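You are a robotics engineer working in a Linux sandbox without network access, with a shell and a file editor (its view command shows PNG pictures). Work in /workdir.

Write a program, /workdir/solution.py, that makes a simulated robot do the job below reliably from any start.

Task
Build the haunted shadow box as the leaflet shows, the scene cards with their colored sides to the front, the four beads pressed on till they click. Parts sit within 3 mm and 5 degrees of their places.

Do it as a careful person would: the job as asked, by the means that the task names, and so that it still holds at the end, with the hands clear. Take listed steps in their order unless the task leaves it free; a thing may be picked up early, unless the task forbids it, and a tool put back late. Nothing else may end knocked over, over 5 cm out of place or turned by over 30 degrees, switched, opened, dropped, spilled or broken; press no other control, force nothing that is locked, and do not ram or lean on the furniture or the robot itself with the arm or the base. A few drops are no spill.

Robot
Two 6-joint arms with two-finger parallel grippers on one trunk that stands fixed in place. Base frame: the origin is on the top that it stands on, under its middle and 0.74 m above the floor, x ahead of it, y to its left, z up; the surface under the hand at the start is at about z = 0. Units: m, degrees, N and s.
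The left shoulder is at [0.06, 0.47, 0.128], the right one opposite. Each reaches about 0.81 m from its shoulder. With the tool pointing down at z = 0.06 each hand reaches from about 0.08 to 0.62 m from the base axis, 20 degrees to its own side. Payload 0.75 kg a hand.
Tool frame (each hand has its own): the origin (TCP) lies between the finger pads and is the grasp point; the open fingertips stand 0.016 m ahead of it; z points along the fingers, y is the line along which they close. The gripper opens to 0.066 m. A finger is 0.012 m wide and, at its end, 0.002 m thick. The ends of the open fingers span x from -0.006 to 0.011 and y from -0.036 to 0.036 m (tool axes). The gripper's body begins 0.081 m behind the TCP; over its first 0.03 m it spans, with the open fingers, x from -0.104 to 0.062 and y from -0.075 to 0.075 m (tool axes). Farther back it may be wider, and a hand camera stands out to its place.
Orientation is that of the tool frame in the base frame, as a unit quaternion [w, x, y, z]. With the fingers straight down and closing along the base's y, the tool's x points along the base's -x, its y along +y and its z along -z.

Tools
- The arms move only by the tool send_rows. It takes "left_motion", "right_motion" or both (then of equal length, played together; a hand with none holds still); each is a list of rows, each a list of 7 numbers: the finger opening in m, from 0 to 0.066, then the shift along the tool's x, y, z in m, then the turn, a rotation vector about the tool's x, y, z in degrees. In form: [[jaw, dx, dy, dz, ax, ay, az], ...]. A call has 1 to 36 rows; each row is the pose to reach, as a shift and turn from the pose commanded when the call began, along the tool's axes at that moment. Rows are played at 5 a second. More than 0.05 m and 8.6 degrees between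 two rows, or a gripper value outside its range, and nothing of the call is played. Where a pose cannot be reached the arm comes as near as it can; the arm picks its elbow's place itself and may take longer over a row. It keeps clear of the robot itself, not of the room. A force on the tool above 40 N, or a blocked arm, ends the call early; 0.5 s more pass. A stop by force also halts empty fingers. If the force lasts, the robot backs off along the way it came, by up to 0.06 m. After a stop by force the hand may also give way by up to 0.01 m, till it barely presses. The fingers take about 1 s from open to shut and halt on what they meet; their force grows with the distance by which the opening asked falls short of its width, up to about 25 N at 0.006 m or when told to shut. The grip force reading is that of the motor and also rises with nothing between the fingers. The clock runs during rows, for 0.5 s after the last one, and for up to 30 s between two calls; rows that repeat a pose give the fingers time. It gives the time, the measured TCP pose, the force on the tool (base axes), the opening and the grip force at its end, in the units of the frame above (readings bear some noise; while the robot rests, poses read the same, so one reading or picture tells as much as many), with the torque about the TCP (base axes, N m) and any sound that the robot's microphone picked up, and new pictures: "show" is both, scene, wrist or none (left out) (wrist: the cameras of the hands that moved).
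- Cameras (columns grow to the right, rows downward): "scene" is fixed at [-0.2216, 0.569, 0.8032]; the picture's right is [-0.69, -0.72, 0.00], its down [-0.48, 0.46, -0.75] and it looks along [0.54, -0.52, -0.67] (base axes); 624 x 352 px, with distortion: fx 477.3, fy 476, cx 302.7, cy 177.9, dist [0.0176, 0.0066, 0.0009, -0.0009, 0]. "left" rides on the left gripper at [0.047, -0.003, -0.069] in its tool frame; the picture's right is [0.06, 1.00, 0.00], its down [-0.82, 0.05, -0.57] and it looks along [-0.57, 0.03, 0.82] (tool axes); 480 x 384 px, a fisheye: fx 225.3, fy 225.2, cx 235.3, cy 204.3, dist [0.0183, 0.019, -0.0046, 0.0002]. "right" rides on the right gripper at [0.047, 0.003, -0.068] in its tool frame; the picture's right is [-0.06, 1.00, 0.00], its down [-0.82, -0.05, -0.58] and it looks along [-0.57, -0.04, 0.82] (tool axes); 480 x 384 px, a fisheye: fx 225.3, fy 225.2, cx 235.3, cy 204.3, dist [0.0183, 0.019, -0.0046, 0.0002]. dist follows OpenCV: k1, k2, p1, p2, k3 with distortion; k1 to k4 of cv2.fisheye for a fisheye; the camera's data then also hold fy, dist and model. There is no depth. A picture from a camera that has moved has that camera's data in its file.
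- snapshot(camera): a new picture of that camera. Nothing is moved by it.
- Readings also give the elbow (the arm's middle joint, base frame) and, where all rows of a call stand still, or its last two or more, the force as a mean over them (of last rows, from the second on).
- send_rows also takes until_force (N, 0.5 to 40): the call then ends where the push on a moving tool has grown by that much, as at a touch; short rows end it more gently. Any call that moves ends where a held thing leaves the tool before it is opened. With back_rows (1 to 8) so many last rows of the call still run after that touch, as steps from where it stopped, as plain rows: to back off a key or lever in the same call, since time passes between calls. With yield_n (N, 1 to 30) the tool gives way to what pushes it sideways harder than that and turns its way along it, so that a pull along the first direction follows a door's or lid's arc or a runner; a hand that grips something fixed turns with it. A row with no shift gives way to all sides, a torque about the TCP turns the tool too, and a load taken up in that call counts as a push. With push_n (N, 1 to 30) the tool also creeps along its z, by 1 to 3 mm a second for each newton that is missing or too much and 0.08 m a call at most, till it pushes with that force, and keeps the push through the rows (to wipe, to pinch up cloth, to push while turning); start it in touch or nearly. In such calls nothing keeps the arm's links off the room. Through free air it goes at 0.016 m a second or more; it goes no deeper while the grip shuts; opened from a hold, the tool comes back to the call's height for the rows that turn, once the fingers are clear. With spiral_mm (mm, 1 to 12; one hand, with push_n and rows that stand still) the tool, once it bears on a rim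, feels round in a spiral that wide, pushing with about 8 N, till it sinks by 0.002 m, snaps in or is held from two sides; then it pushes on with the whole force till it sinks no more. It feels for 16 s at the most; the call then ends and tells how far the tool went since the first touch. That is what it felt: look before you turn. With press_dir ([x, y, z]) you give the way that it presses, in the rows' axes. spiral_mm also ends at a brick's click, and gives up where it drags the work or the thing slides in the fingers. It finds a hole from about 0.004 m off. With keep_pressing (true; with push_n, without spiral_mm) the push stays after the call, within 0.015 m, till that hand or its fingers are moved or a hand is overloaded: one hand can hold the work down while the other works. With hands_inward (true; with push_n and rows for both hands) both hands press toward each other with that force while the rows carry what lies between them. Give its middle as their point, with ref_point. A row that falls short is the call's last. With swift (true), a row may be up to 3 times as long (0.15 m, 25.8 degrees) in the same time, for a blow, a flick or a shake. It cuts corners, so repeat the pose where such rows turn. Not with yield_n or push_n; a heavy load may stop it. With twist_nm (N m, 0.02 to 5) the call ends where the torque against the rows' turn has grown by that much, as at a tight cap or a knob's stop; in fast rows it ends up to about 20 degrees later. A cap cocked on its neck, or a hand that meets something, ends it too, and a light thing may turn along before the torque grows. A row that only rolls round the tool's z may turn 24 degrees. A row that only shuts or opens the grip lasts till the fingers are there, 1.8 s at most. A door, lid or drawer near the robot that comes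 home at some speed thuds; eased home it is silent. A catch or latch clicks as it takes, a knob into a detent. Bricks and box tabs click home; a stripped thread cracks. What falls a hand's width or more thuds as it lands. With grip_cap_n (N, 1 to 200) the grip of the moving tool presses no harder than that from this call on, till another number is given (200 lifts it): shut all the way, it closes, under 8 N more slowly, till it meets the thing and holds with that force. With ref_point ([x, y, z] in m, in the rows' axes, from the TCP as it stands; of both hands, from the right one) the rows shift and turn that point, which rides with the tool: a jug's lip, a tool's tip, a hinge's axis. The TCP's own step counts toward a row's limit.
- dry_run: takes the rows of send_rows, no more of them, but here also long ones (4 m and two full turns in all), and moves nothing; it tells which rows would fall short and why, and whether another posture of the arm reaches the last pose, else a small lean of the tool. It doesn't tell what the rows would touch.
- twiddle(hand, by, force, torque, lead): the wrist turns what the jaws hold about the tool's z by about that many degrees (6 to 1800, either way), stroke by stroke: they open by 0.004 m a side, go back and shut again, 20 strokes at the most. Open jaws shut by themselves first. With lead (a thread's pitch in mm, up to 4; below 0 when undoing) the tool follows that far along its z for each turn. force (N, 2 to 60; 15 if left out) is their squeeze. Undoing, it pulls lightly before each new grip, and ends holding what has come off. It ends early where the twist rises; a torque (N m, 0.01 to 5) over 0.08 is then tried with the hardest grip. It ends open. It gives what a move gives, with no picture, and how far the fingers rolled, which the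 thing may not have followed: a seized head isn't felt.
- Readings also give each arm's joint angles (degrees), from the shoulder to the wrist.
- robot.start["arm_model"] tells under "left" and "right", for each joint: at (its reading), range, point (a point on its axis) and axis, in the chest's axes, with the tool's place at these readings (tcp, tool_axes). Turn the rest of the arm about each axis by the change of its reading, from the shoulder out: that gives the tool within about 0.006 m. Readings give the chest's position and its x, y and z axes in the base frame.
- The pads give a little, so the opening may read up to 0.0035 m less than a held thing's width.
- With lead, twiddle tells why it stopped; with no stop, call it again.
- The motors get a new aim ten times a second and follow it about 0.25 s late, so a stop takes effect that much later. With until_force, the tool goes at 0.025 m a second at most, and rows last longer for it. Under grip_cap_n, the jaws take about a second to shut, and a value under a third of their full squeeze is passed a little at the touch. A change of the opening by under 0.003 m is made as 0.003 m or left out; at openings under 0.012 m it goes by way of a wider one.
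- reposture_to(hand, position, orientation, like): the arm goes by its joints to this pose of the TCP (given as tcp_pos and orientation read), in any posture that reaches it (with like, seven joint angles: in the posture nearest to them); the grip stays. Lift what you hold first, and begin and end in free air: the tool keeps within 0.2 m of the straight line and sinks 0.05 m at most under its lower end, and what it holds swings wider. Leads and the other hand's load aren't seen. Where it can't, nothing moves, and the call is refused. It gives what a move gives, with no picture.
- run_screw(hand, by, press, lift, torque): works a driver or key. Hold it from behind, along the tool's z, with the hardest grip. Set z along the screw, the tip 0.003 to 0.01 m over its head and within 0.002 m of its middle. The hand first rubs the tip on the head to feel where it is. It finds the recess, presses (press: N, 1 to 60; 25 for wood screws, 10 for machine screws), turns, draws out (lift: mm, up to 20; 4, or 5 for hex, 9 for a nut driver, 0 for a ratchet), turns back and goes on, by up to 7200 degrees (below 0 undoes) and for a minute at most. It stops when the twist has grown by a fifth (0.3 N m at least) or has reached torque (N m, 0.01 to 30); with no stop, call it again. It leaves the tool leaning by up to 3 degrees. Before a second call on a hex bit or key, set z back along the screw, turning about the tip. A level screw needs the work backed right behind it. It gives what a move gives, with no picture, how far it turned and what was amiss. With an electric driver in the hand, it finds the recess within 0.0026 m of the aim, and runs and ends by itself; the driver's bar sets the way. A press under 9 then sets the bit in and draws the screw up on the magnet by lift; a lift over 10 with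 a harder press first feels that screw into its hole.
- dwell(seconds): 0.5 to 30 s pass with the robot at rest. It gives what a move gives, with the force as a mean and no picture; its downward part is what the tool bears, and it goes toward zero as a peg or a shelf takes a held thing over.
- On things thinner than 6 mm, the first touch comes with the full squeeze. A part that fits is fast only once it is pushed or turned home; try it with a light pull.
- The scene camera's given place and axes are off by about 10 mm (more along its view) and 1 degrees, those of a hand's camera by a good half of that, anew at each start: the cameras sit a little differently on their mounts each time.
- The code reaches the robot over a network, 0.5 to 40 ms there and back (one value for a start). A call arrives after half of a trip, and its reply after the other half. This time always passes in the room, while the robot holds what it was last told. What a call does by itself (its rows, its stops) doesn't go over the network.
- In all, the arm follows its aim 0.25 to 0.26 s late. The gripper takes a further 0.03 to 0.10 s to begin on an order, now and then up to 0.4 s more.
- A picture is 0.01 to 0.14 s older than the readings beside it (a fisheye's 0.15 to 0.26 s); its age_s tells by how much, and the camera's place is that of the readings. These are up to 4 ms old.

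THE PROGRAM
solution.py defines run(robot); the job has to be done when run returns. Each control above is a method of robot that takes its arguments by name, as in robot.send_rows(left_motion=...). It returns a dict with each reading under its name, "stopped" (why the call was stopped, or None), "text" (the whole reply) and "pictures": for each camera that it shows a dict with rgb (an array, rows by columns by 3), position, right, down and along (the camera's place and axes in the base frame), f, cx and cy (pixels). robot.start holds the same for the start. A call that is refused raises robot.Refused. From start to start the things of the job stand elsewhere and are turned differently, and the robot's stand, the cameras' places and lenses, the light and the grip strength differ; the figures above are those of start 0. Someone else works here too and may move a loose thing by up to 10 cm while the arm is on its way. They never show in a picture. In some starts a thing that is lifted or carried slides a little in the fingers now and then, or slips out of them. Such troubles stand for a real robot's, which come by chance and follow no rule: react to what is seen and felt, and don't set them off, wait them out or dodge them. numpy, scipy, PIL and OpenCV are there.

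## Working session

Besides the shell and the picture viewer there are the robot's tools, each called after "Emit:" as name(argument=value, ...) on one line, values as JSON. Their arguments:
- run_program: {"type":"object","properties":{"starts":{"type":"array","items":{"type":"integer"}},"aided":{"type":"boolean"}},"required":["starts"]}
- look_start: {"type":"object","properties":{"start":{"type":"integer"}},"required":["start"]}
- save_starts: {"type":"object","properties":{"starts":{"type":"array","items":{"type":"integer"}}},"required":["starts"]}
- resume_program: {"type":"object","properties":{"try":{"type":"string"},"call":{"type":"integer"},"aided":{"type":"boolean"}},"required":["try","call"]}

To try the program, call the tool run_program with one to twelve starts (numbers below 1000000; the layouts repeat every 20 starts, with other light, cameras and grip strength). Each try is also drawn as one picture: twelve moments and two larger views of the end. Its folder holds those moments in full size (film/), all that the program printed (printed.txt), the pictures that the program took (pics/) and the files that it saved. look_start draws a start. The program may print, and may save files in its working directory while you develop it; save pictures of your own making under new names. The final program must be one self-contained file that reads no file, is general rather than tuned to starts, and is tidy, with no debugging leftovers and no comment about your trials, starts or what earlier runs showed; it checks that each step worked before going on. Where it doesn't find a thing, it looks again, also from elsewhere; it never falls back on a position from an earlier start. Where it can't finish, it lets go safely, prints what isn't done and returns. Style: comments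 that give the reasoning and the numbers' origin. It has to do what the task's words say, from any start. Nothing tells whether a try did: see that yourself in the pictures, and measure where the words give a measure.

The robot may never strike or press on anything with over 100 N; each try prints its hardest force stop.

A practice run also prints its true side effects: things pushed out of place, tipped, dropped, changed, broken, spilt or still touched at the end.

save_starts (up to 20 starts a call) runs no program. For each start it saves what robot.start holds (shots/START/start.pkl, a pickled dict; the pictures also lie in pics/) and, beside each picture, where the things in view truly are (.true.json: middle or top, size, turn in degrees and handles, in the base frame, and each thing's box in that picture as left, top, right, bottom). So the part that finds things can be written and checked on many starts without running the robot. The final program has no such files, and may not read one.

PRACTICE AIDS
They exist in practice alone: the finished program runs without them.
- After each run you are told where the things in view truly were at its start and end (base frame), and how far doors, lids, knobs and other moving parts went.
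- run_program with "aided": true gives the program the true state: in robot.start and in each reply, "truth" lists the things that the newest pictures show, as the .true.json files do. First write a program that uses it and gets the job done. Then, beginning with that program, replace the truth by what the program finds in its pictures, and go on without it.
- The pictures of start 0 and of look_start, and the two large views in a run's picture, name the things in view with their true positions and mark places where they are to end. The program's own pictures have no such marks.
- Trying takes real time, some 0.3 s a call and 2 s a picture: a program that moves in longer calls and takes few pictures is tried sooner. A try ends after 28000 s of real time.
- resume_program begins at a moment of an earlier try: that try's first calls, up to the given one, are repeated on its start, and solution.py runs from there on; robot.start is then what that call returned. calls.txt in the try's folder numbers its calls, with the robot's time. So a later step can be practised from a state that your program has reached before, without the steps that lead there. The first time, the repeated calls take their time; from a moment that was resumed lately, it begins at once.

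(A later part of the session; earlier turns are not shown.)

View /workdir/runs/012_start5/film.png

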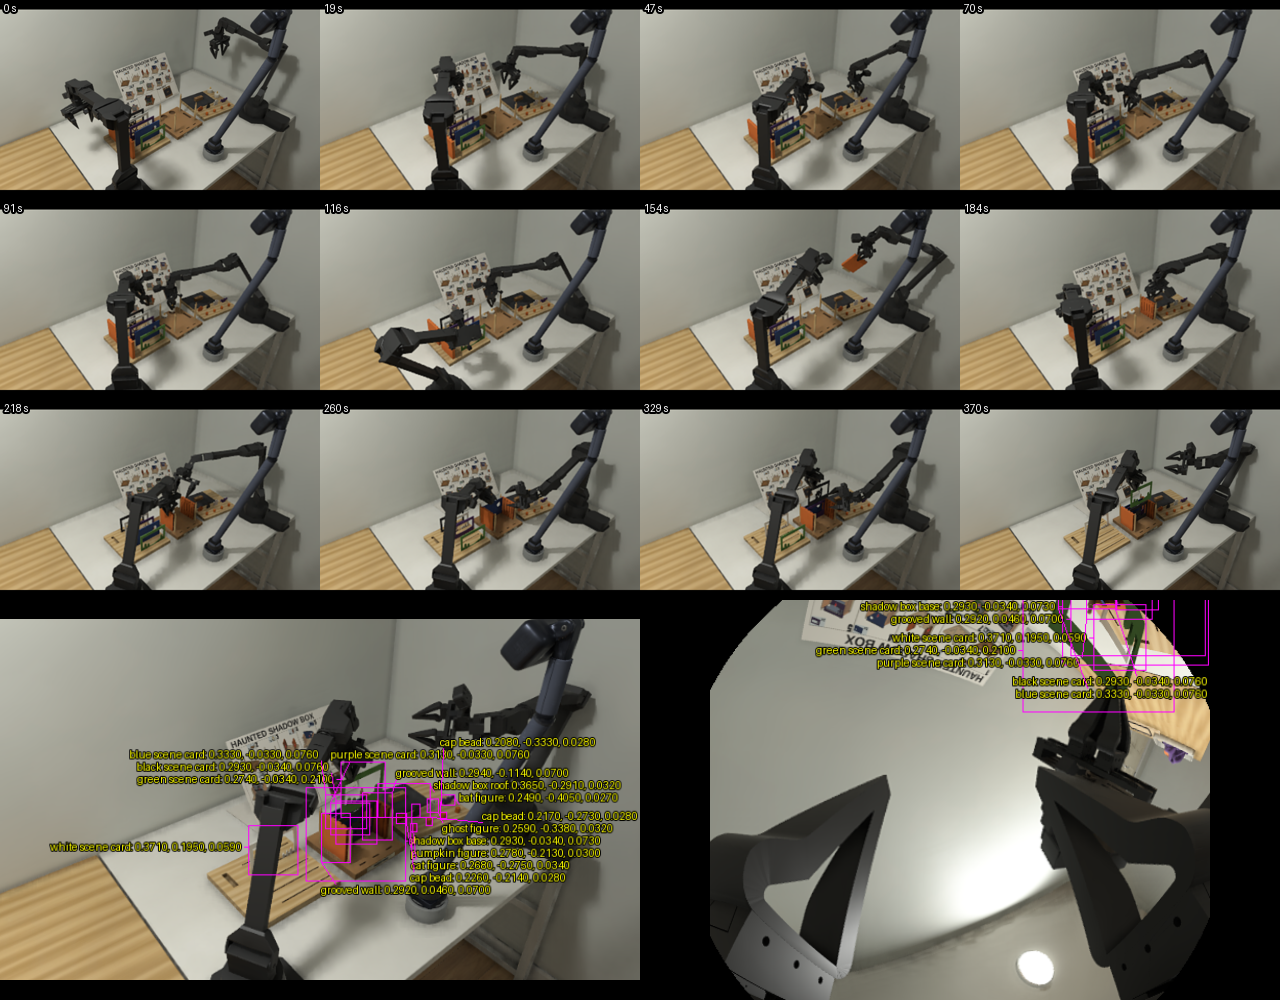

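```bash
cd /workdir/runs; for s in 1 2 5; do echo "#### $s"; grep -B3 -A1 "send_rows:" 012_start$s/dbg.txt | cut -c1-700; done; grep -n "" 012_start4/dbg.txt | tail -75 | head -48 | cut -c1-200
```

```text
#### 1
  [125] t=182.6 left rows 6 at [364.6 345.4 139.6] err [ 0.4  -0.16 -0.7 ] rot 0.3 F [ 0.2 -0.4 -3.5] jaw 13.2 contact
  [126] t=187.0 right rows 15 at [ 257.6 -354.   219.4] err [ 0.51  1.4  -0.63] rot 0.37 F [2.3 1.7 1.8] jaw 28.1 
  [127] t=193.1 left rows 26 at [352.8  80.1 142.4] err [0.39 0.14 0.11] rot 0.05 F [ 0.8 -0.4  1. ] jaw 13.2 
  [128] send_rows: stopped in row 10 (right hand): the arm was blocked; the commanded pose is now the measured one | right joints allow a turn about the tool's z of: [250.0, -100.0] the right upper arm leant on something, up to 33 N stops so far: 1 stopped in row 10 (right hand): the arm was blocked; the commanded pose is now the measured one 
  [128] t=195.6 right rows 40 at [ 244.7 -405.5  253.4] err [ -17.12 -382.51  154.54] rot 170.77 F [ 0.   2.2 -0.7] jaw 65.9 
#### 2
  [188] t=278.0 left rows 6 at [315.5 268.2 135.6] err [-0.66  0.82 -1.6 ] rot 0.36 F [ 0.   0.  -2.8] jaw 2.0 contact
  [189] t=283.4 right rows 21 at [ 250.3 -346.2  217. ] err [0.48 0.68 0.69] rot 0.22 F [-0.4  0.9  1.7] jaw 66.1 
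  [190] t=287.2 left rows 15 at [304.2  20.7 265.3] err [ 0.15  0.32 -0.59] rot 0.15 F [-2.6  3.9 -2.3] jaw 2.0 
  [191] send_rows: stopped in row 7 (right hand): the arm was blocked (upper arm on something outside); the commanded pose is now the measured one | right joints allow a turn about the tool's z of: [110.0, -230.0] the right upper arm leant on something, up to 20 N stops so far: 1 stopped in row 7 (right hand): the arm was blocked (upper arm on something outside); the commanded pose is now the measured one 
  [191] t=289.1 right rows 25 at [ 205.6 -386.9  246. ] err [ -24.83 -314.8    72.82] rot 107.92 F [ 0.7 -1.1 -0.8] jaw 66.1 
#### 5
grip green card 1.9 3 33.1
  [258] t=360.5 left rows 6 at [222.4 243.2 138.1] err [-0.96  0.53  0.77] rot 0.44 F [-0.1  0.5 -3. ] jaw 1.9 contact
  [259] t=367.0 left rows 26 at [266.1  13.  267.7] err [0.61 0.79 1.09] rot 0.35 F [-0.1 -1.6  2.1] jaw 1.9 
  [260] send_rows: stopped in row 10 (right hand): the arm was blocked (upper arm on something outside); the commanded pose is now the measured one | right joints allow a turn about the tool's z of: [100.0, -240.0] the right upper arm leant on something, up to 37 N hardest press of base, trunk or arm so far: 32 N stops so far: 1 stopped in row 10 (right hand): the arm was blocked (upper arm on something outside); the commanded pose is now the measured one 
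  [260] t=369.6 right rows 31 at [ 223.2 -178.   369.4] err [ 11.27 -97.66 173.82] rot 70.15 F [ 0.5 -0.3 -0.3] jaw 65.9 
92:  [52] t=75.5 right rows 1 at [452.6  20.6  39. ] err [ 0.21 -1.3  -0.75] rot 0.28 F [-3.8 -4.9  0.4] jaw 34.0 contact
93:down [-0.82  1.06  1.25  0.05 -0.04 -0.27]
94:  [54] fit pics [19, 20] base:0.91/277 candle:0.97/34
95:       pinch [-0.03  0.01 -0.    0.07  0.25  0.01] +- [0.14 0.09 0.24 0.97 1.16 0.83]
96:seen [-0.6   1.08  1.4  -0.19 -0.19 -0.24]
97:  [56] t=78.9 right rows 7 at [445.9   2.7  82.2] err [-1.13  0.01  2.1 ] rot 0.23 F [ 5.2  6.1 -0.3] jaw 46.0 
98:  [57] fit pics [21] base:0.90/240 candle:1.00/29
99:       candle [ 0.01 -0.03 -2.42  0.34 -0.11 -0.  ] +- [0.46 0.93 1.06 0.88 0.85 1.  ]
100:end [ 0.01 -0.03 -2.42  0.34 -0.11 -0.  ]
101:===== candle
102:  [59] t=90.2 right rows 44 at [ 474.4 -377.9  107.1] err [-1.14  0.54 -2.67] rot 0.28 F [-4.1 -0.5 -0.7] jaw 66.0 
103:  [60] fit pics [22] tray:0.97/38 candle:0.85/17 roof:0.91/166 bead:0.57/12 bead:0.71/15 bead:0.70/7 pumpkin:1.00/32 ghost:0.89/34 cat:0.86/31
104:       palm [-0.3   0.03  0.18 -0.01 -0.   -0.02] +- [2.   1.94 1.21 0.14 0.11 0.22]
105:       palm [-0.18  0.72 -0.33 -0.08  0.11 -0.06] +- [1.9  2.61 0.34 0.09 0.09 0.23]
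106:       base [ 0.05 -0.38  0.    0.    0.    0.02] +- [1.85 2.16 0.01 0.01 0.01 0.22]
107:       rack [ 0.05 -0.35  0.    0.    0.    0.02] +- [2.07 2.12 0.01 0.01 0.01 0.23]
108:  [61] t=92.1 right rows 4 at [ 477.5 -381.9   72.6] err [-0.38 -0.36 -2.35] rot 0.12 F [1.  0.5 2.4] jaw 46.0 
109:  [62] t=93.0 right rows 1 at [ 477.2 -381.9   75. ] err [-0.76 -0.38  0.14] rot 0.05 F [ 0.3 -0.4 -3. ] jaw 46.0 
110:  [63] t=94.8 right rows 5 at [ 478.5 -382.2   51.7] err [-0.88  1.48  1.65] rot 0.21 F [0.3 0.4 2.3] jaw 46.0 
111:  [64] t=95.7 right rows 1 at [ 479.5 -382.6   50.9] err [0.05 1.13 0.87] rot 0.28 F [-4.5 -0.2 -0.3] jaw 46.0 
112:  [65] t=96.7 right rows 1 at [ 479.5 -382.9   51. ] err [0.15 0.84 0.96] rot 0.27 F [-3.8 -1.4  0.2] jaw 46.0 
113:  [66] t=97.6 right rows 1 at [ 479.6 -383.    51. ] err [0.25 0.74 0.96] rot 0.27 F [-3.6 -0.8 -0.3] jaw 46.0 
114:grip candle 34.0 36 27.9
115:  [68] t=100.5 right rows 5 at [ 479.2 -383.4   64.8] err [-0.42 -0.06 -1.09] rot 0.35 F [ 0.2  0.5 -2.4] jaw 34.0 contact
116:  [70] t=111.8 right rows 46 at [464.9 -36.   69. ] err [-0.78  1.44  1.23] rot 0.68 F [0.3 0.7 1.2] jaw 33.8 
117:  [71] t=114.1 left rows 8 at [386.8  67.1 169.2] err [-1.04  0.2  -1.57] rot 0.35 F [0.6 0.2 2.2] jaw 66.0 
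118:  [73] fit pics [23, 24] base:0.87/328 candle:0.53/26 candle:0.90/43
119:       palm [-0.43 -0.18 -0.22 -0.04 -0.1  -0.04] +- [1.97 1.66 1.21 0.1  0.12 0.19]
120:       palm [-0.02  0.01 -0.6  -0.08 -0.02  0.02] +- [2.19 1.94 0.3  0.09 0.08 0.22]
121:       pinch [ 0.06 -0.02  2.86 -0.23  0.11 -0.01] +- [0.19 0.13 0.38 0.68 0.64 0.74]
122:  [74] t=115.2 right rows 1 at [463.7 -37.1  68.8] err [-2.1   0.99 -1.98] rot 0.36 F [-7.3 -7.4 -1.4] jaw 33.8 
123:  [75] t=116.2 right rows 1 at [463.7 -37.1  68.8] err [-2.1   0.99 -1.98] rot 0.36 F [-3.3 -3.8 -0.2] jaw 33.8 
124:  [76] t=117.1 right rows 1 at [463.8 -37.1  68.7] err [-2.    0.99 -2.08] rot 0.36 F [-4.7 -2.9  0. ] jaw 33.8 
125:  [77] t=118.5 right rows 3 at [464.7 -37.6  55.4] err [-1.1   0.48 -3.34] rot 0.37 F [-2.  -2.3  0.3] jaw 33.8 
126:  [79] fit pics [25, 26] base:0.86/301 candle:0.49/23 candle:0.90/43
127:       palm [-0.3  -0.14  0.17 -0.04 -0.04 -0.01] +- [1.96 1.65 1.2  0.1  0.12 0.19]
128:       palm [-0.03  0.18 -0.35 -0.04 -0.02  0.02] +- [2.19 1.93 0.27 0.09 0.08 0.22]
129:       pinch [-0.08  0.    0.21 -0.01  0.36 -0.  ] +- [0.15 0.1  0.29 0.57 0.5  0.77]
130:  [80] t=119.6 right rows 1 at [466.9 -38.4  55.1] err [ 1.02 -0.25 -1.89] rot 0.27 F [-0.6 -1.6 -0.7] jaw 33.8 
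131:  [81] t=120.5 right rows 1 at [466.2 -40.   55.7] err [ 0.34 -1.84 -1.35] rot 0.62 F [-0.1 -0.9 -2.3] jaw 33.8 
132:  [82] t=121.5 right rows 1 at [466.1 -39.8  56. ] err [ 0.24 -1.63 -1.06] rot 0.66 F [ 3.1  2.6 -0.8] jaw 33.8 
133:  [83] t=122.4 right rows 1 at [466.7 -38.7  58.2] err [ 0.82 -0.53  1.15] rot 0.25 F [ 7.8  8.9 -0.3] jaw 33.8 
134:  [84] t=123.4 right rows 1 at [466.2 -38.2  58.4] err [ 0.32 -0.04  1.37] rot 0.32 F [8.  9.2 0.5] jaw 33.8 
135:  [85] t=124.3 right rows 1 at [465.9 -39.   53.7] err [ 0.02 -0.86 -3.32] rot 0.44 F [-2.3 -2.2  0.6] jaw 33.8 
136:hover [-0.76  0.69  9.65  0.42  0.01 -0.13]
137:  [86] t=126.1 right rows 5 at [465.6 -39.1  54.7] err [-0.29 -1.    6.67] rot 0.4 F [-2.5 -2.5 -0.7] jaw 33.8 contact
138:probe [-0.55  0.59 10.7  -0.31 -0.23  0.11]
139:  [87] t=127.0 right rows 1 at [466.1 -39.2  57.6] err [ 0.22 -1.03  0.61] rot 0.31 F [-5.  -5.5  0.2] jaw 33.8 
```

```bash
cd /workdir; ls; ls dev; wc -l dev/*.py; cat solution.py
```

```text
dev
pics
runs
shots
solution.py
start0
v
__pycache__
a_geom.py
b_shape.py
c_parts.py
d_vision.py
devv.py
e_arm.py
f_world.py
g_plan.py
h_job.py
harness.py
lib.py
t_base.py
t_bias.py
t_c.py
t_fig.py
t_fine.py
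t_finger.py
t_hull.py
t_leaf.py
t_leaf2.py
t_plan.py
t_pump.py
t_rack.py
t_sag.py
t_sheet.py
t_ten.py
t_tray.py
t_tray2.py
t_zoom.py
    49 dev/a_geom.py
   134 dev/b_shape.py
   178 dev/c_parts.py
   361 dev/d_vision.py
    68 dev/devv.py
   265 dev/e_arm.py
   203 dev/f_world.py
   205 dev/g_plan.py
   177 dev/h_job.py
    52 dev/harness.py
   156 dev/lib.py
    32 dev/t_base.py
    29 dev/t_bias.py
    15 dev/t_c.py
     7 dev/t_fig.py
    19 dev/t_fine.py
    34 dev/t_finger.py
    10 dev/t_hull.py
    10 dev/t_leaf.py
    26 dev/t_leaf2.py
    24 dev/t_plan.py
     8 dev/t_pump.py
    50 dev/t_rack.py
    17 dev/t_sag.py
     7 dev/t_sheet.py
    25 dev/t_ten.py
    37 dev/t_tray.py
    19 dev/t_tray2.py
     8 dev/t_zoom.py
  2225 total
import sys; sys.path.insert(0,'/workdir/dev')
import harness,traceback,pickle
from h_job import *
def run(robot):
    robot=harness.start(robot)
    try: job(robot)
    except Exception: traceback.print_exc(file=sys.stdout)
    harness.finish()
def job(robot):
    J=Job(robot);w=J.world;J.survey()
    for part in w.parts:
        print('=====',part.name)
        arm=J.fetch(part);angle,viewers=J.bring(arm);tip=apply(inverse(arm.grasp()),part.tip)
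        for attempt in range(3):
            arm.settle(J.aim(arm,angle,(part.depth+3)*Z),tip,within=.5,tries=6);print('hover',J.offset(part,angle))
            arm.move(J.aim(arm,angle,(part.depth-6)*Z),step=2,free=False);o=J.offset(part,angle);print('probe',o)
            if o[2]<part.depth-3: break
        else:
            d=(arm.here()[:3,:3].T@-Z).tolist()
            arm.send([arm.command]*3,push_n=8,spiral_mm=5,press_dir=d);print(arm.reply['text'][-400:]);print('spiral',J.offset(part,angle));arm.adrift=True
            q=arm.q-(arm.lag*arm.lag_terms(arm.q,np.zeros(6))).sum(1);arm.command=links(arm.shoulder,q)[0]
        J.check_hold(arm,viewers);o=J.offset(part,angle);print('seen',o)
        if o[2]>part.depth-2: print('FAILED');return
        arm.move(J.aim(arm,angle,(part.drop-1)*Z),step=5,free=False);print('down',J.offset(part,angle))
        J.check_hold(arm,viewers);print('seen',J.offset(part,angle))
        J.release(arm);part.local=part.seat.copy()
        w.locate(w.views(viewers[0]),w.base,loose={part:[1,1,3,1,1,1]});print('end',J.offset(part))
```

```bash
cd /workdir/dev; cat a_geom.py b_shape.py c_parts.py
```

```text
import cv2
import numpy as np
from scipy.spatial.transform import Rotation

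# Lengths are in mm and angles in degrees; poses are 4x4 matrices.

X, Y, Z = np.eye(3)


def turn(vector):
    """Rotation matrix of a rotation vector in degrees."""
    return cv2.Rodrigues(np.radians(np.asarray(vector, float)))[0]


def turn_of(matrix):
    """Rotation vector in degrees of a rotation matrix or a pose."""
    return Rotation.from_matrix(matrix[:3, :3]).as_rotvec(degrees=True)


def pose(place=(0, 0, 0), rotation=np.eye(3)):
    out = np.eye(4)
    out[:3, :3], out[:3, 3] = rotation, place
    return out


def inverse(p):
    return pose(-p[:3, :3].T @ p[:3, 3], p[:3, :3].T)


def apply(p, points):
    return np.asarray(points, float) @ p[:3, :3].T + p[:3, 3]


def twist(six):
    """Pose of a shift and a rotation vector."""
    return pose(six[:3], turn(six[3:]))


def twist_of(p):
    return np.r_[p[:3, 3], turn_of(p)]


def unit(v):
    v = np.asarray(v, float)
    return v / (np.linalg.norm(v, axis=-1, keepdims=True) + 1e-12)


def norm(v):
    return float(np.linalg.norm(v))
from a_geom import *


def box(low, high, far_low=None, far_high=None):
    """The eight corners of a box, or of a frustum whose upper end has other x and y bounds."""
    ends = ((low, high, low[2]), (far_low or low, far_high or high, high[2]))
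    return np.array([(x, y, z) for a, b, z in ends for y in (a[1], b[1]) for x in (a[0], b[0])], float)


class Hulls:
    """Convex bodies with eight corners each, for keeping the arms clear of things."""

    FACES = np.array([(0, 1, 3, 2), (4, 5, 7, 6), (0, 1, 5, 4), (2, 3, 7, 6), (0, 2, 6, 4), (1, 3, 7, 5)])

    def __init__(self, corners, normals=None):
        self.corners, self.normals = np.array(corners, float).reshape(-1, 8, 3), normals
        if normals is None:
            a, b, c, d = np.moveaxis(self.corners[:, self.FACES], 2, 0)
            normals = unit(np.cross(c - a, d - b))
            self.normals = normals * np.sign((normals * (a - self.corners.mean(1, keepdims=True))).sum(2, keepdims=True))
        self.levels = (self.normals @ self.corners.transpose(0, 2, 1)).max(2)

    def moved(self, p):
        return Hulls(apply(p, self.corners), self.normals @ p[:3, :3].T)

    @staticmethod
    def join(sets):
        return Hulls(np.vstack([h.corners for h in sets]), np.vstack([h.normals for h in sets]))

    def beyond(self, other):
        heights = other.corners.transpose(1, 0, 2) @ self.normals.transpose(1, 0, 2).reshape(-1, 3).T
        return (heights.min(0).reshape(len(other.corners), 6, -1) - self.levels.T).max(1)

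    def gap(self, other):
        """The least distance to the others, or less: each pair is parted by the best of its faces."""
        return np.maximum(self.beyond(other), other.beyond(self).T).min()


class Shape:
    """What a picture can show of a rigid thing: points along its edges, marks on its faces for their
    colour, and boxes that stand for it where it hides something else. Its hulls enclose it."""

    def __init__(self, *hulls):
        self.rows, self.mark_rows, self.box_rows, self.hulls = [], [], [], Hulls(hulls)

    def sample(self, at, along, face, other, paint, radius=0, dark=0, width=99):
        """A point on the edge between two faces (given by their normals). With a radius, the point lies
        on the axis of a round body and stands for its outline. dark: a hole lies beyond the edge.
        width: that of the narrower face."""
        self.rows.append(np.r_[at, unit(along), unit(face), unit(other), PAINT_NAMES.index(paint), radius, dark, width])

    def edge(self, a, b, face, other, paint, step=5, **more):
        a, b = np.array(a, float), np.array(b, float)
        n = max(1, int(norm(b - a) / step + 0.37))
        for k in range(n):
            self.sample(a + (b - a) * (k + 0.75) / (n + 0.5), b - a, face, other, paint, **more)

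    def block(self, low, high, paint, step=5, foot=True, solid=True):
        low, high = np.array(low, float), np.array(high, float)
        for i in range(3):
            j, k = (i + 1) % 3, (i + 2) % 3
            for sj in (-1, 1):
                for sk in (-1, 1):
                    a = low.copy()
                    a[j], a[k] = (high if sj > 0 else low)[j], (high if sk > 0 else low)[k]
                    b = a.copy()
                    b[i] = high[i]
                    if foot or b[2] > low[2]:
                        self.edge(a, b, sj * np.eye(3)[j], sk * np.eye(3)[k], paint, step,
                                  width=min((high - low)[[j, k]]))
        if solid:
            self.solid(low, high)

    def slot(self, middle, half_x, half_y, paint, step=4):
        """The rim of a rectangular hole in a top face."""
        m = np.array(middle, float)
        for s in (-1, 1):
            for along, across in ((half_x * X, half_y * Y), (half_y * Y, half_x * X)):
                self.edge(m + s * across - along, m + s * across + along, Z, -s * across, paint, step, dark=1)

    def ring(self, middle, radius, paint, n=20, hole=False, face=Z, dark=0):
        """The rim of an upright cylinder or of a round hole."""
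        for a in np.arange(n) * 2 * np.pi / n:
            out = np.array([np.cos(a), np.sin(a), 0])
            self.sample(middle + radius * out, np.cross(Z, out), face, -out if hole else out, paint, dark=dark)

    def rod(self, foot, length, radius, paint, n, top_radius=None):
        """The two side outlines of an upright cylinder or cone."""
        for t in (np.arange(n) + 0.75) / (n + 0.5):
            r = radius if top_radius is None else radius + t * (top_radius - radius)
            for s in (-1, 1):
                self.sample(foot + t * length * Z, Z, Z, Z, paint, radius=s * r)

    def plate(self, outline, half, paint, step=3, hole=False, closed=True):
        """A flat piece across x, 2 * half thick, with an outline that runs anticlockwise in y and z."""
        outline = np.array(outline, float)
        for a, b in list(zip(outline, np.roll(outline, -1, 0)))[:None if closed else -1]:
            out = np.array([0, b[1] - a[1], a[0] - b[0]]) * (-1 if hole else 1)
            for s in (-1, 1):
                self.edge([s * half, *a], [s * half, *b], s * X, out, paint, step, width=2 * half)

    def mark(self, xs, ys, zs, face, paint):
        for at in np.array(np.meshgrid(xs, ys, zs), float).reshape(3, -1).T:
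            self.mark_rows.append(np.r_[at, unit(face), PAINT_NAMES.index(paint)])

    def solid(self, low, high):
        self.box_rows.append((low, high))

    def done(self):
        rows = np.array(self.rows, float).reshape(-1, 16)
        self.at, self.along, self.face, self.other = (rows[:, i:i + 3] for i in (0, 3, 6, 9))
        self.paint, self.radius, self.dark, self.width = rows[:, 12].astype(int), rows[:, 13], rows[:, 14], rows[:, 15]
        self.marks = np.array(self.mark_rows, float).reshape(-1, 7)
        self.boxes = np.array(self.box_rows, float).reshape(-1, 2, 3)
        return self


# Colours against the white table: log(red/green), log(blue/green), the leeway in these two, and the
# least and most brightness.
PAINTS = {
    "brown": (0.33, -0.42, 0.13, 0.10, 1.10),
    "wood": (0.18, -0.33, 0.12, 0.20, 1.30),
    "orange": (0.70, -0.60, 0.28, 0.08, 1.10),
    "slate": (0.00, 0.08, 0.12, 0.08, 0.50),
    "black": (0.00, 0.03, 0.13, 0.00, 0.42),
    "white": (0.00, 0.00, 0.09, 0.35, 2.00),
    "green": (-0.35, -0.55, 0.25, 0.08, 0.90),
    "blue": (-0.35, 0.42, 0.25, 0.05, 0.80),
    "purple": (0.30, 0.50, 0.25, 0.05, 0.70),
    "flame": (0.30, -0.90, 0.30, 0.25, 1.30),
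    "any": (0.00, 0.00, 99.0, 0.00, 9.00),
}
PAINT_NAMES = list(PAINTS)
PAINT_TABLE = np.array(list(PAINTS.values()), np.float32)
from b_shape import *

# The kit's dimensions, measured in pictures. In each frame x runs to the back, y to the left and z up;
# a part's origin lies in the middle of the face that it rests on.
BOARD = 19  # thickness of the base, the rack and the tray
POST_TOP, PIN_TOP = 129, 146
POSTS = [(x, y) for x in (60, -60) for y in (80, -80)]
TENON = 13
CARD_HEIGHT, WALL_HEIGHT = 108, 110
CARD_COLOURS = ("blue", "purple", "black", "green", "white")  # the leaflet's order, back to front

# Each figure's colour, and the left half of its outline (y, z) from the foot to the crown.
FIGURES = {
    "bat": ("purple", [(14, 0), (15, 8), (22, 12), (27, 10), (28.8, 17.5), (25, 27), (14, 23), (6, 19), (4, 29), (2, 24)]),
    "ghost": ("white", [(16, 0), (13, 19), (17, 21), (19.7, 25), (17.5, 28.7), (12, 25), (10.5, 33.5), (7.5, 38), (3, 40.2)]),
    "pumpkin": ("orange", [(12.5, 0), (16.5, 4), (19, 9), (19.7, 14), (19, 19), (16.5, 24), (13, 27.5), (8, 29), (2.7, 28),
                           (2.7, 35)]),
    "cat": ("black", [(15, 0), (15, 5), (12, 5.5), (12.5, 10), (12, 16), (8.5, 24), (9.6, 30), (8.7, 43), (4, 36.7)]),
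}


def base_shape():
    shape = Shape(box((-105, -100, 0), (105, 100, BOARD)), *(box((x - 5, y - 5, 0), (x + 5, y + 5, POST_TOP)) for x, y in POSTS),
                  *(box((x - 3, y - 3, POST_TOP), (x + 3, y + 3, PIN_TOP)) for x, y in POSTS))
    shape.block((-105, -100, 0), (105, 100, BOARD), "brown", 8, foot=False)
    for side in (-1, 1):
        shape.slot((0, 80 * side, BOARD), 30.35, 7.2, "brown")
        shape.ring(np.array((79, 32 * side, BOARD)), 19, "brown", 24, hole=True, dark=1)
    for y in (-52, 0, 52):
        shape.slot((-85, y, BOARD), 2.2, 12.35, "brown")
    for x, y in POSTS:
        shape.rod(np.array((x, y, BOARD)), POST_TOP - BOARD, 5, "wood", 14)
        shape.rod(np.array((x, y, POST_TOP + 2)), 10, 3, "wood", 3)
        shape.solid((x - 4, y - 4, BOARD), (x + 4, y + 4, POST_TOP))
        shape.solid((x - 2.5, y - 2.5, POST_TOP), (x + 2.5, y + 2.5, PIN_TOP))
    shape.mark([-95, -60, -30, 0, 30, 55, 95], [-92, -60, -30, 0, 30, 60, 92], [BOARD], Z, "brown")
    return shape.done()


def board_shape(half_x, half_y):
    shape = Shape(box((-half_x, -half_y, 0), (half_x, half_y, BOARD)))
    shape.block((-half_x, -half_y, 0), (half_x, half_y, BOARD), "wood", 10, foot=False)
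    shape.mark(np.linspace(-1, 1, 5) * (half_x - 8), np.linspace(-1, 1, 5) * (half_y - 8), [BOARD], Z, "wood")
    return shape.done()


def candle_shape():
    shape = Shape(box((-17, -17, 0), (17, 17, 25)), box((-4, -4, 25), (4, 4, 44)))
    shape.rod(np.zeros(3), 25, 18, "white", 6)
    shape.ring(25 * Z, 18, "white")
    shape.ring(np.zeros(3), 18, "white", face=-Z)
    shape.rod(30 * Z, 6, 4, "flame", 2)
    shape.solid((-12.5, -12.5, 0), (12.5, 12.5, 25))
    shape.solid((-17, -5, 0), (17, 5, 25))
    shape.solid((-5, -17, 0), (5, 17, 25))
    shape.solid((-2.5, -2.5, 25), (2.5, 2.5, 43))
    shape.mark([-10, 10], [-10, 10], [25], Z, "white")
    shape.mark([0], [0], [43.5], Z, "flame")
    return shape.done()


def wall_shape():
    """The grooves face -y. They are 3.6 wide and 6 deep, and flare to 7.6 at the top."""
    top = WALL_HEIGHT
    shape = Shape(box((-50, -7, 0), (50, 7, top)), box((-30, -7, -TENON), (30, 7, 0)))
    shape.edge((-50, 7, top), (50, 7, top), Z, Y, "orange")
    for k in (-1, 1):
        shape.edge((50 * k, -7, top), (50 * k, 7, top), Z, k * X, "orange", 4)
        shape.edge((50 * k, -7, 0), (50 * k, 7, 0), -Z, k * X, "orange", 4)
        shape.edge((-30, 7 * k, -TENON), (30, 7 * k, -TENON), -Z, k * Y, "wood", 3)
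        shape.edge((30 * k, -7, -TENON), (30 * k, 7, -TENON), -Z, k * X, "wood", 3)
        for j in (-1, 1):
            shape.edge((50 * k, 7 * j, 0), (50 * k, 7 * j, top), k * X, j * Y, "orange", 6, width=14)
            shape.edge((50 * k, 7 * j, 0), (0, 7 * j, 0), -Z, j * Y, "orange")
            shape.edge((30 * k, 7 * j, 0), (30 * k, 7 * j, -TENON), k * X, j * Y, "wood", 3, width=14)
    for x in range(-40, 41, 20):
        for k in (-1, 1):
            shape.edge((x + 1.8 * k, -7, 5), (x + 1.8 * k, -7, top - 12), -Y, -k * X, "orange", 14, dark=1)
            shape.edge((x + 3.8 * k, -7, top), (x + 3.8 * k, -1, top), Z, -k * X, "orange", 4, dark=1)
            shape.edge((x + 3.8 * k, -7, top), (x + 10 * k, -7, top), Z, -Y, "orange", 4)
        shape.edge((x - 3.8, -1, top), (x + 3.8, -1, top), Z, -Y, "orange", 4, dark=1)
    shape.solid((-50, -7, 0), (50, 7, top))
    shape.solid((-30, -7, -TENON), (30, 7, 0))
    for k in (-1, 1):
        shape.mark([-30, -10, 10, 30], [7 * k], [20, 55, 90], k * Y, "orange")
    shape.mark([-40, -20, 0, 20, 40], [3], [top], Z, "orange")
    return shape.done()


def card_shape(colour):
    """The coloured side faces -x. All but the blue card are frames, 12 wide at the sides and 16 at the top."""
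    top = CARD_HEIGHT
    shape = Shape(box((-1.5, -78, 0), (1.5, 78, top)))
    shape.block((-1.5, -78, 0), (1.5, 78, top), colour, 6, solid=colour == "blue")
    if colour != "blue":
        shape.plate([(66, 50), (66, 92), (-66, 92), (-66, 50)], 1.5, colour, 7, hole=True, closed=False)
        for low, high in (((-78, 0), (-66, top)), ((66, 0), (78, top)), ((-78, 92), (78, top)), ((-78, 0), (78, 20))):
            shape.solid((-1.5, *low), (1.5, *high))
    shape.mark([-1.5], np.arange(-70, 71, 14), [top - 8], -X, colour)
    shape.mark([-1.5], [-72, 72], [30, 50, 70], -X, colour)
    shape.mark([0], np.arange(-70, 71, 14), [top], Z, colour)
    return shape.done()


def roof_shape():
    shape = Shape(box((-70, -92, 0), (70, 92, 4)), box((-10, -30, 4), (10, 30, 26)))
    shape.block((-70, -92, 0), (70, 92, 4), "slate", 8, foot=False)
    shape.block((-10, -30, 4), (10, 30, 26), "brown", 4)
    shape.slot((0, 0, 26), 2.2, 12.35, "brown")
    for x, y in POSTS:
        shape.ring(np.array([x, y, 4]), 3.9, "slate", 8, hole=True)
    shape.mark([-55, -30, 30, 55], [-70, -45, 0, 45, 70], [4], Z, "slate")
    shape.mark([-6, 6], [-22, 0, 22], [26], Z, "brown")
    return shape.done()


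def bead_shape():
    shape = Shape(box((-7.5, -7.5, 0), (7.5, 7.5, 18)))
    shape.rod(np.zeros(3), 15, 7.8, "orange", 5)
    shape.ring(np.zeros(3), 7.8, "orange", 14, face=-Z)
    shape.ring(15.5 * Z, 7.7, "orange", 14)
    shape.solid((-5.5, -5.5, 0), (5.5, 5.5, 17))
    shape.mark([-3, 3], [-3, 3], [17.5], Z, "orange")
    return shape.done()


def figure_shape(name):
    paint, half = FIGURES[name]
    half = [(12, -TENON), (12, 0)] + half
    (wide, waist), high = max(half), max(z for _, z in half)
    crown = max(y for y, z in half if z > high - 9)
    shape = Shape(box((-2, -12, -TENON), (2, 12, 0)), box((-2, -wide, 0), (2, wide, waist + 4)),
                  box((-2, -wide, waist + 4), (2, wide, high), (-2, -crown), (2, crown)))
    shape.plate(half + [(-y, z) for y, z in half[::-1]], 2, paint)
    shape.solid((-2, -11.5, -TENON), (2, 11.5, 19))
    shape.solid((-2, -7, 19), (2, 7, half[-1][1] - 2))
    for k in (-1, 1):
        shape.mark([2 * k], [-8, 0, 8], [3, 13], k * X, paint)
    return shape.done()


# A finger, with y measured outward from where its tip touches. The corners of its hull:
FINGER = np.array([(8.3, 0, 16.7), (-1.6, 0, 16.7), (8.3, 2, 16.7), (-1.6, 2, 16.7), (-27.7, 7.2, -55), (21.5, 31.1, -50),
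                   (-27.7, 33, -55), (28, 9, -55), (28, 34, -57), (19, 4.5, -35)])


def finger_shape(side):
    """The edges of a finger that its hand's camera sees against the background."""
    mirror = np.array([1, side, 1])
    shape = Shape(mirror * box((-31, 1.5, -55), (26, 33, 16.7), (-2, 0), (8.5, 2)), mirror * box((-33, 1.5, -82), (28, 33, -55)))
    shape.edge((8.25, 0, 16.69), (-1.55, 0, 16.69), -side * Y, Z, "black", 2.2)
    shape.edge((-1.55, 0, 16.69), mirror * (-23.73, 6.13, -44.25), -side * Y, 0.3 * Z - X, "black", 4.2)
    shape.edge(mirror * (8.25, 1.94, 16.69), mirror * (17.53, 22.38, -30), X + 0.3 * Z, side * Y - 0.3 * X, "black", 3.3)
    shape.mark([3], [2 * side], [10, 0, -10], X - side * Y, "black")
    for z in range(16, -55, -12):
        depth = 22 - z
        corners = mirror * np.array([(-1.6 - 0.36 * depth, 0.08 * depth, z - 12), (8.3 + 0.2 * depth, 2 + 0.44 * depth, z)])
        shape.solid(corners.min(0), corners.max(0))
    return shape.done()


def palm_shape():
    """The rail of the fingers, the camera on +x, the bracket on -x and the wrist."""
    shape = Shape(box((-22, -76, -110), (22, 76, -80)), box((22, -10, -98), (62, 10, -74)),
                  box((-112, -24, -146), (-55, 24, -95)), box((-55, -22, -140), (22, 22, -110)), box((-36, -36, -232), (36, 36, -140)))
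    for corners in shape.hulls.corners:
        shape.solid(corners.min(0), corners.max(0))
    return shape.done()


def room_hulls():
    """The table, and the pole of the scene camera, whose foot stands at the origin."""
    return Hulls([box((-500, -1000, -500), (1500, 1000, 0)), box((-50, -50, 0), (50, 50, 900))])


def leaflet_hulls(foot):
    """The leaflet leans back by 25 degrees and is 400 wide and 270 high; this allows for its turn and shift."""
    return Hulls(box((foot, -290, 0), (foot + 300, 270, 285), (foot + 115, -290), (foot + 300, 270)))
```

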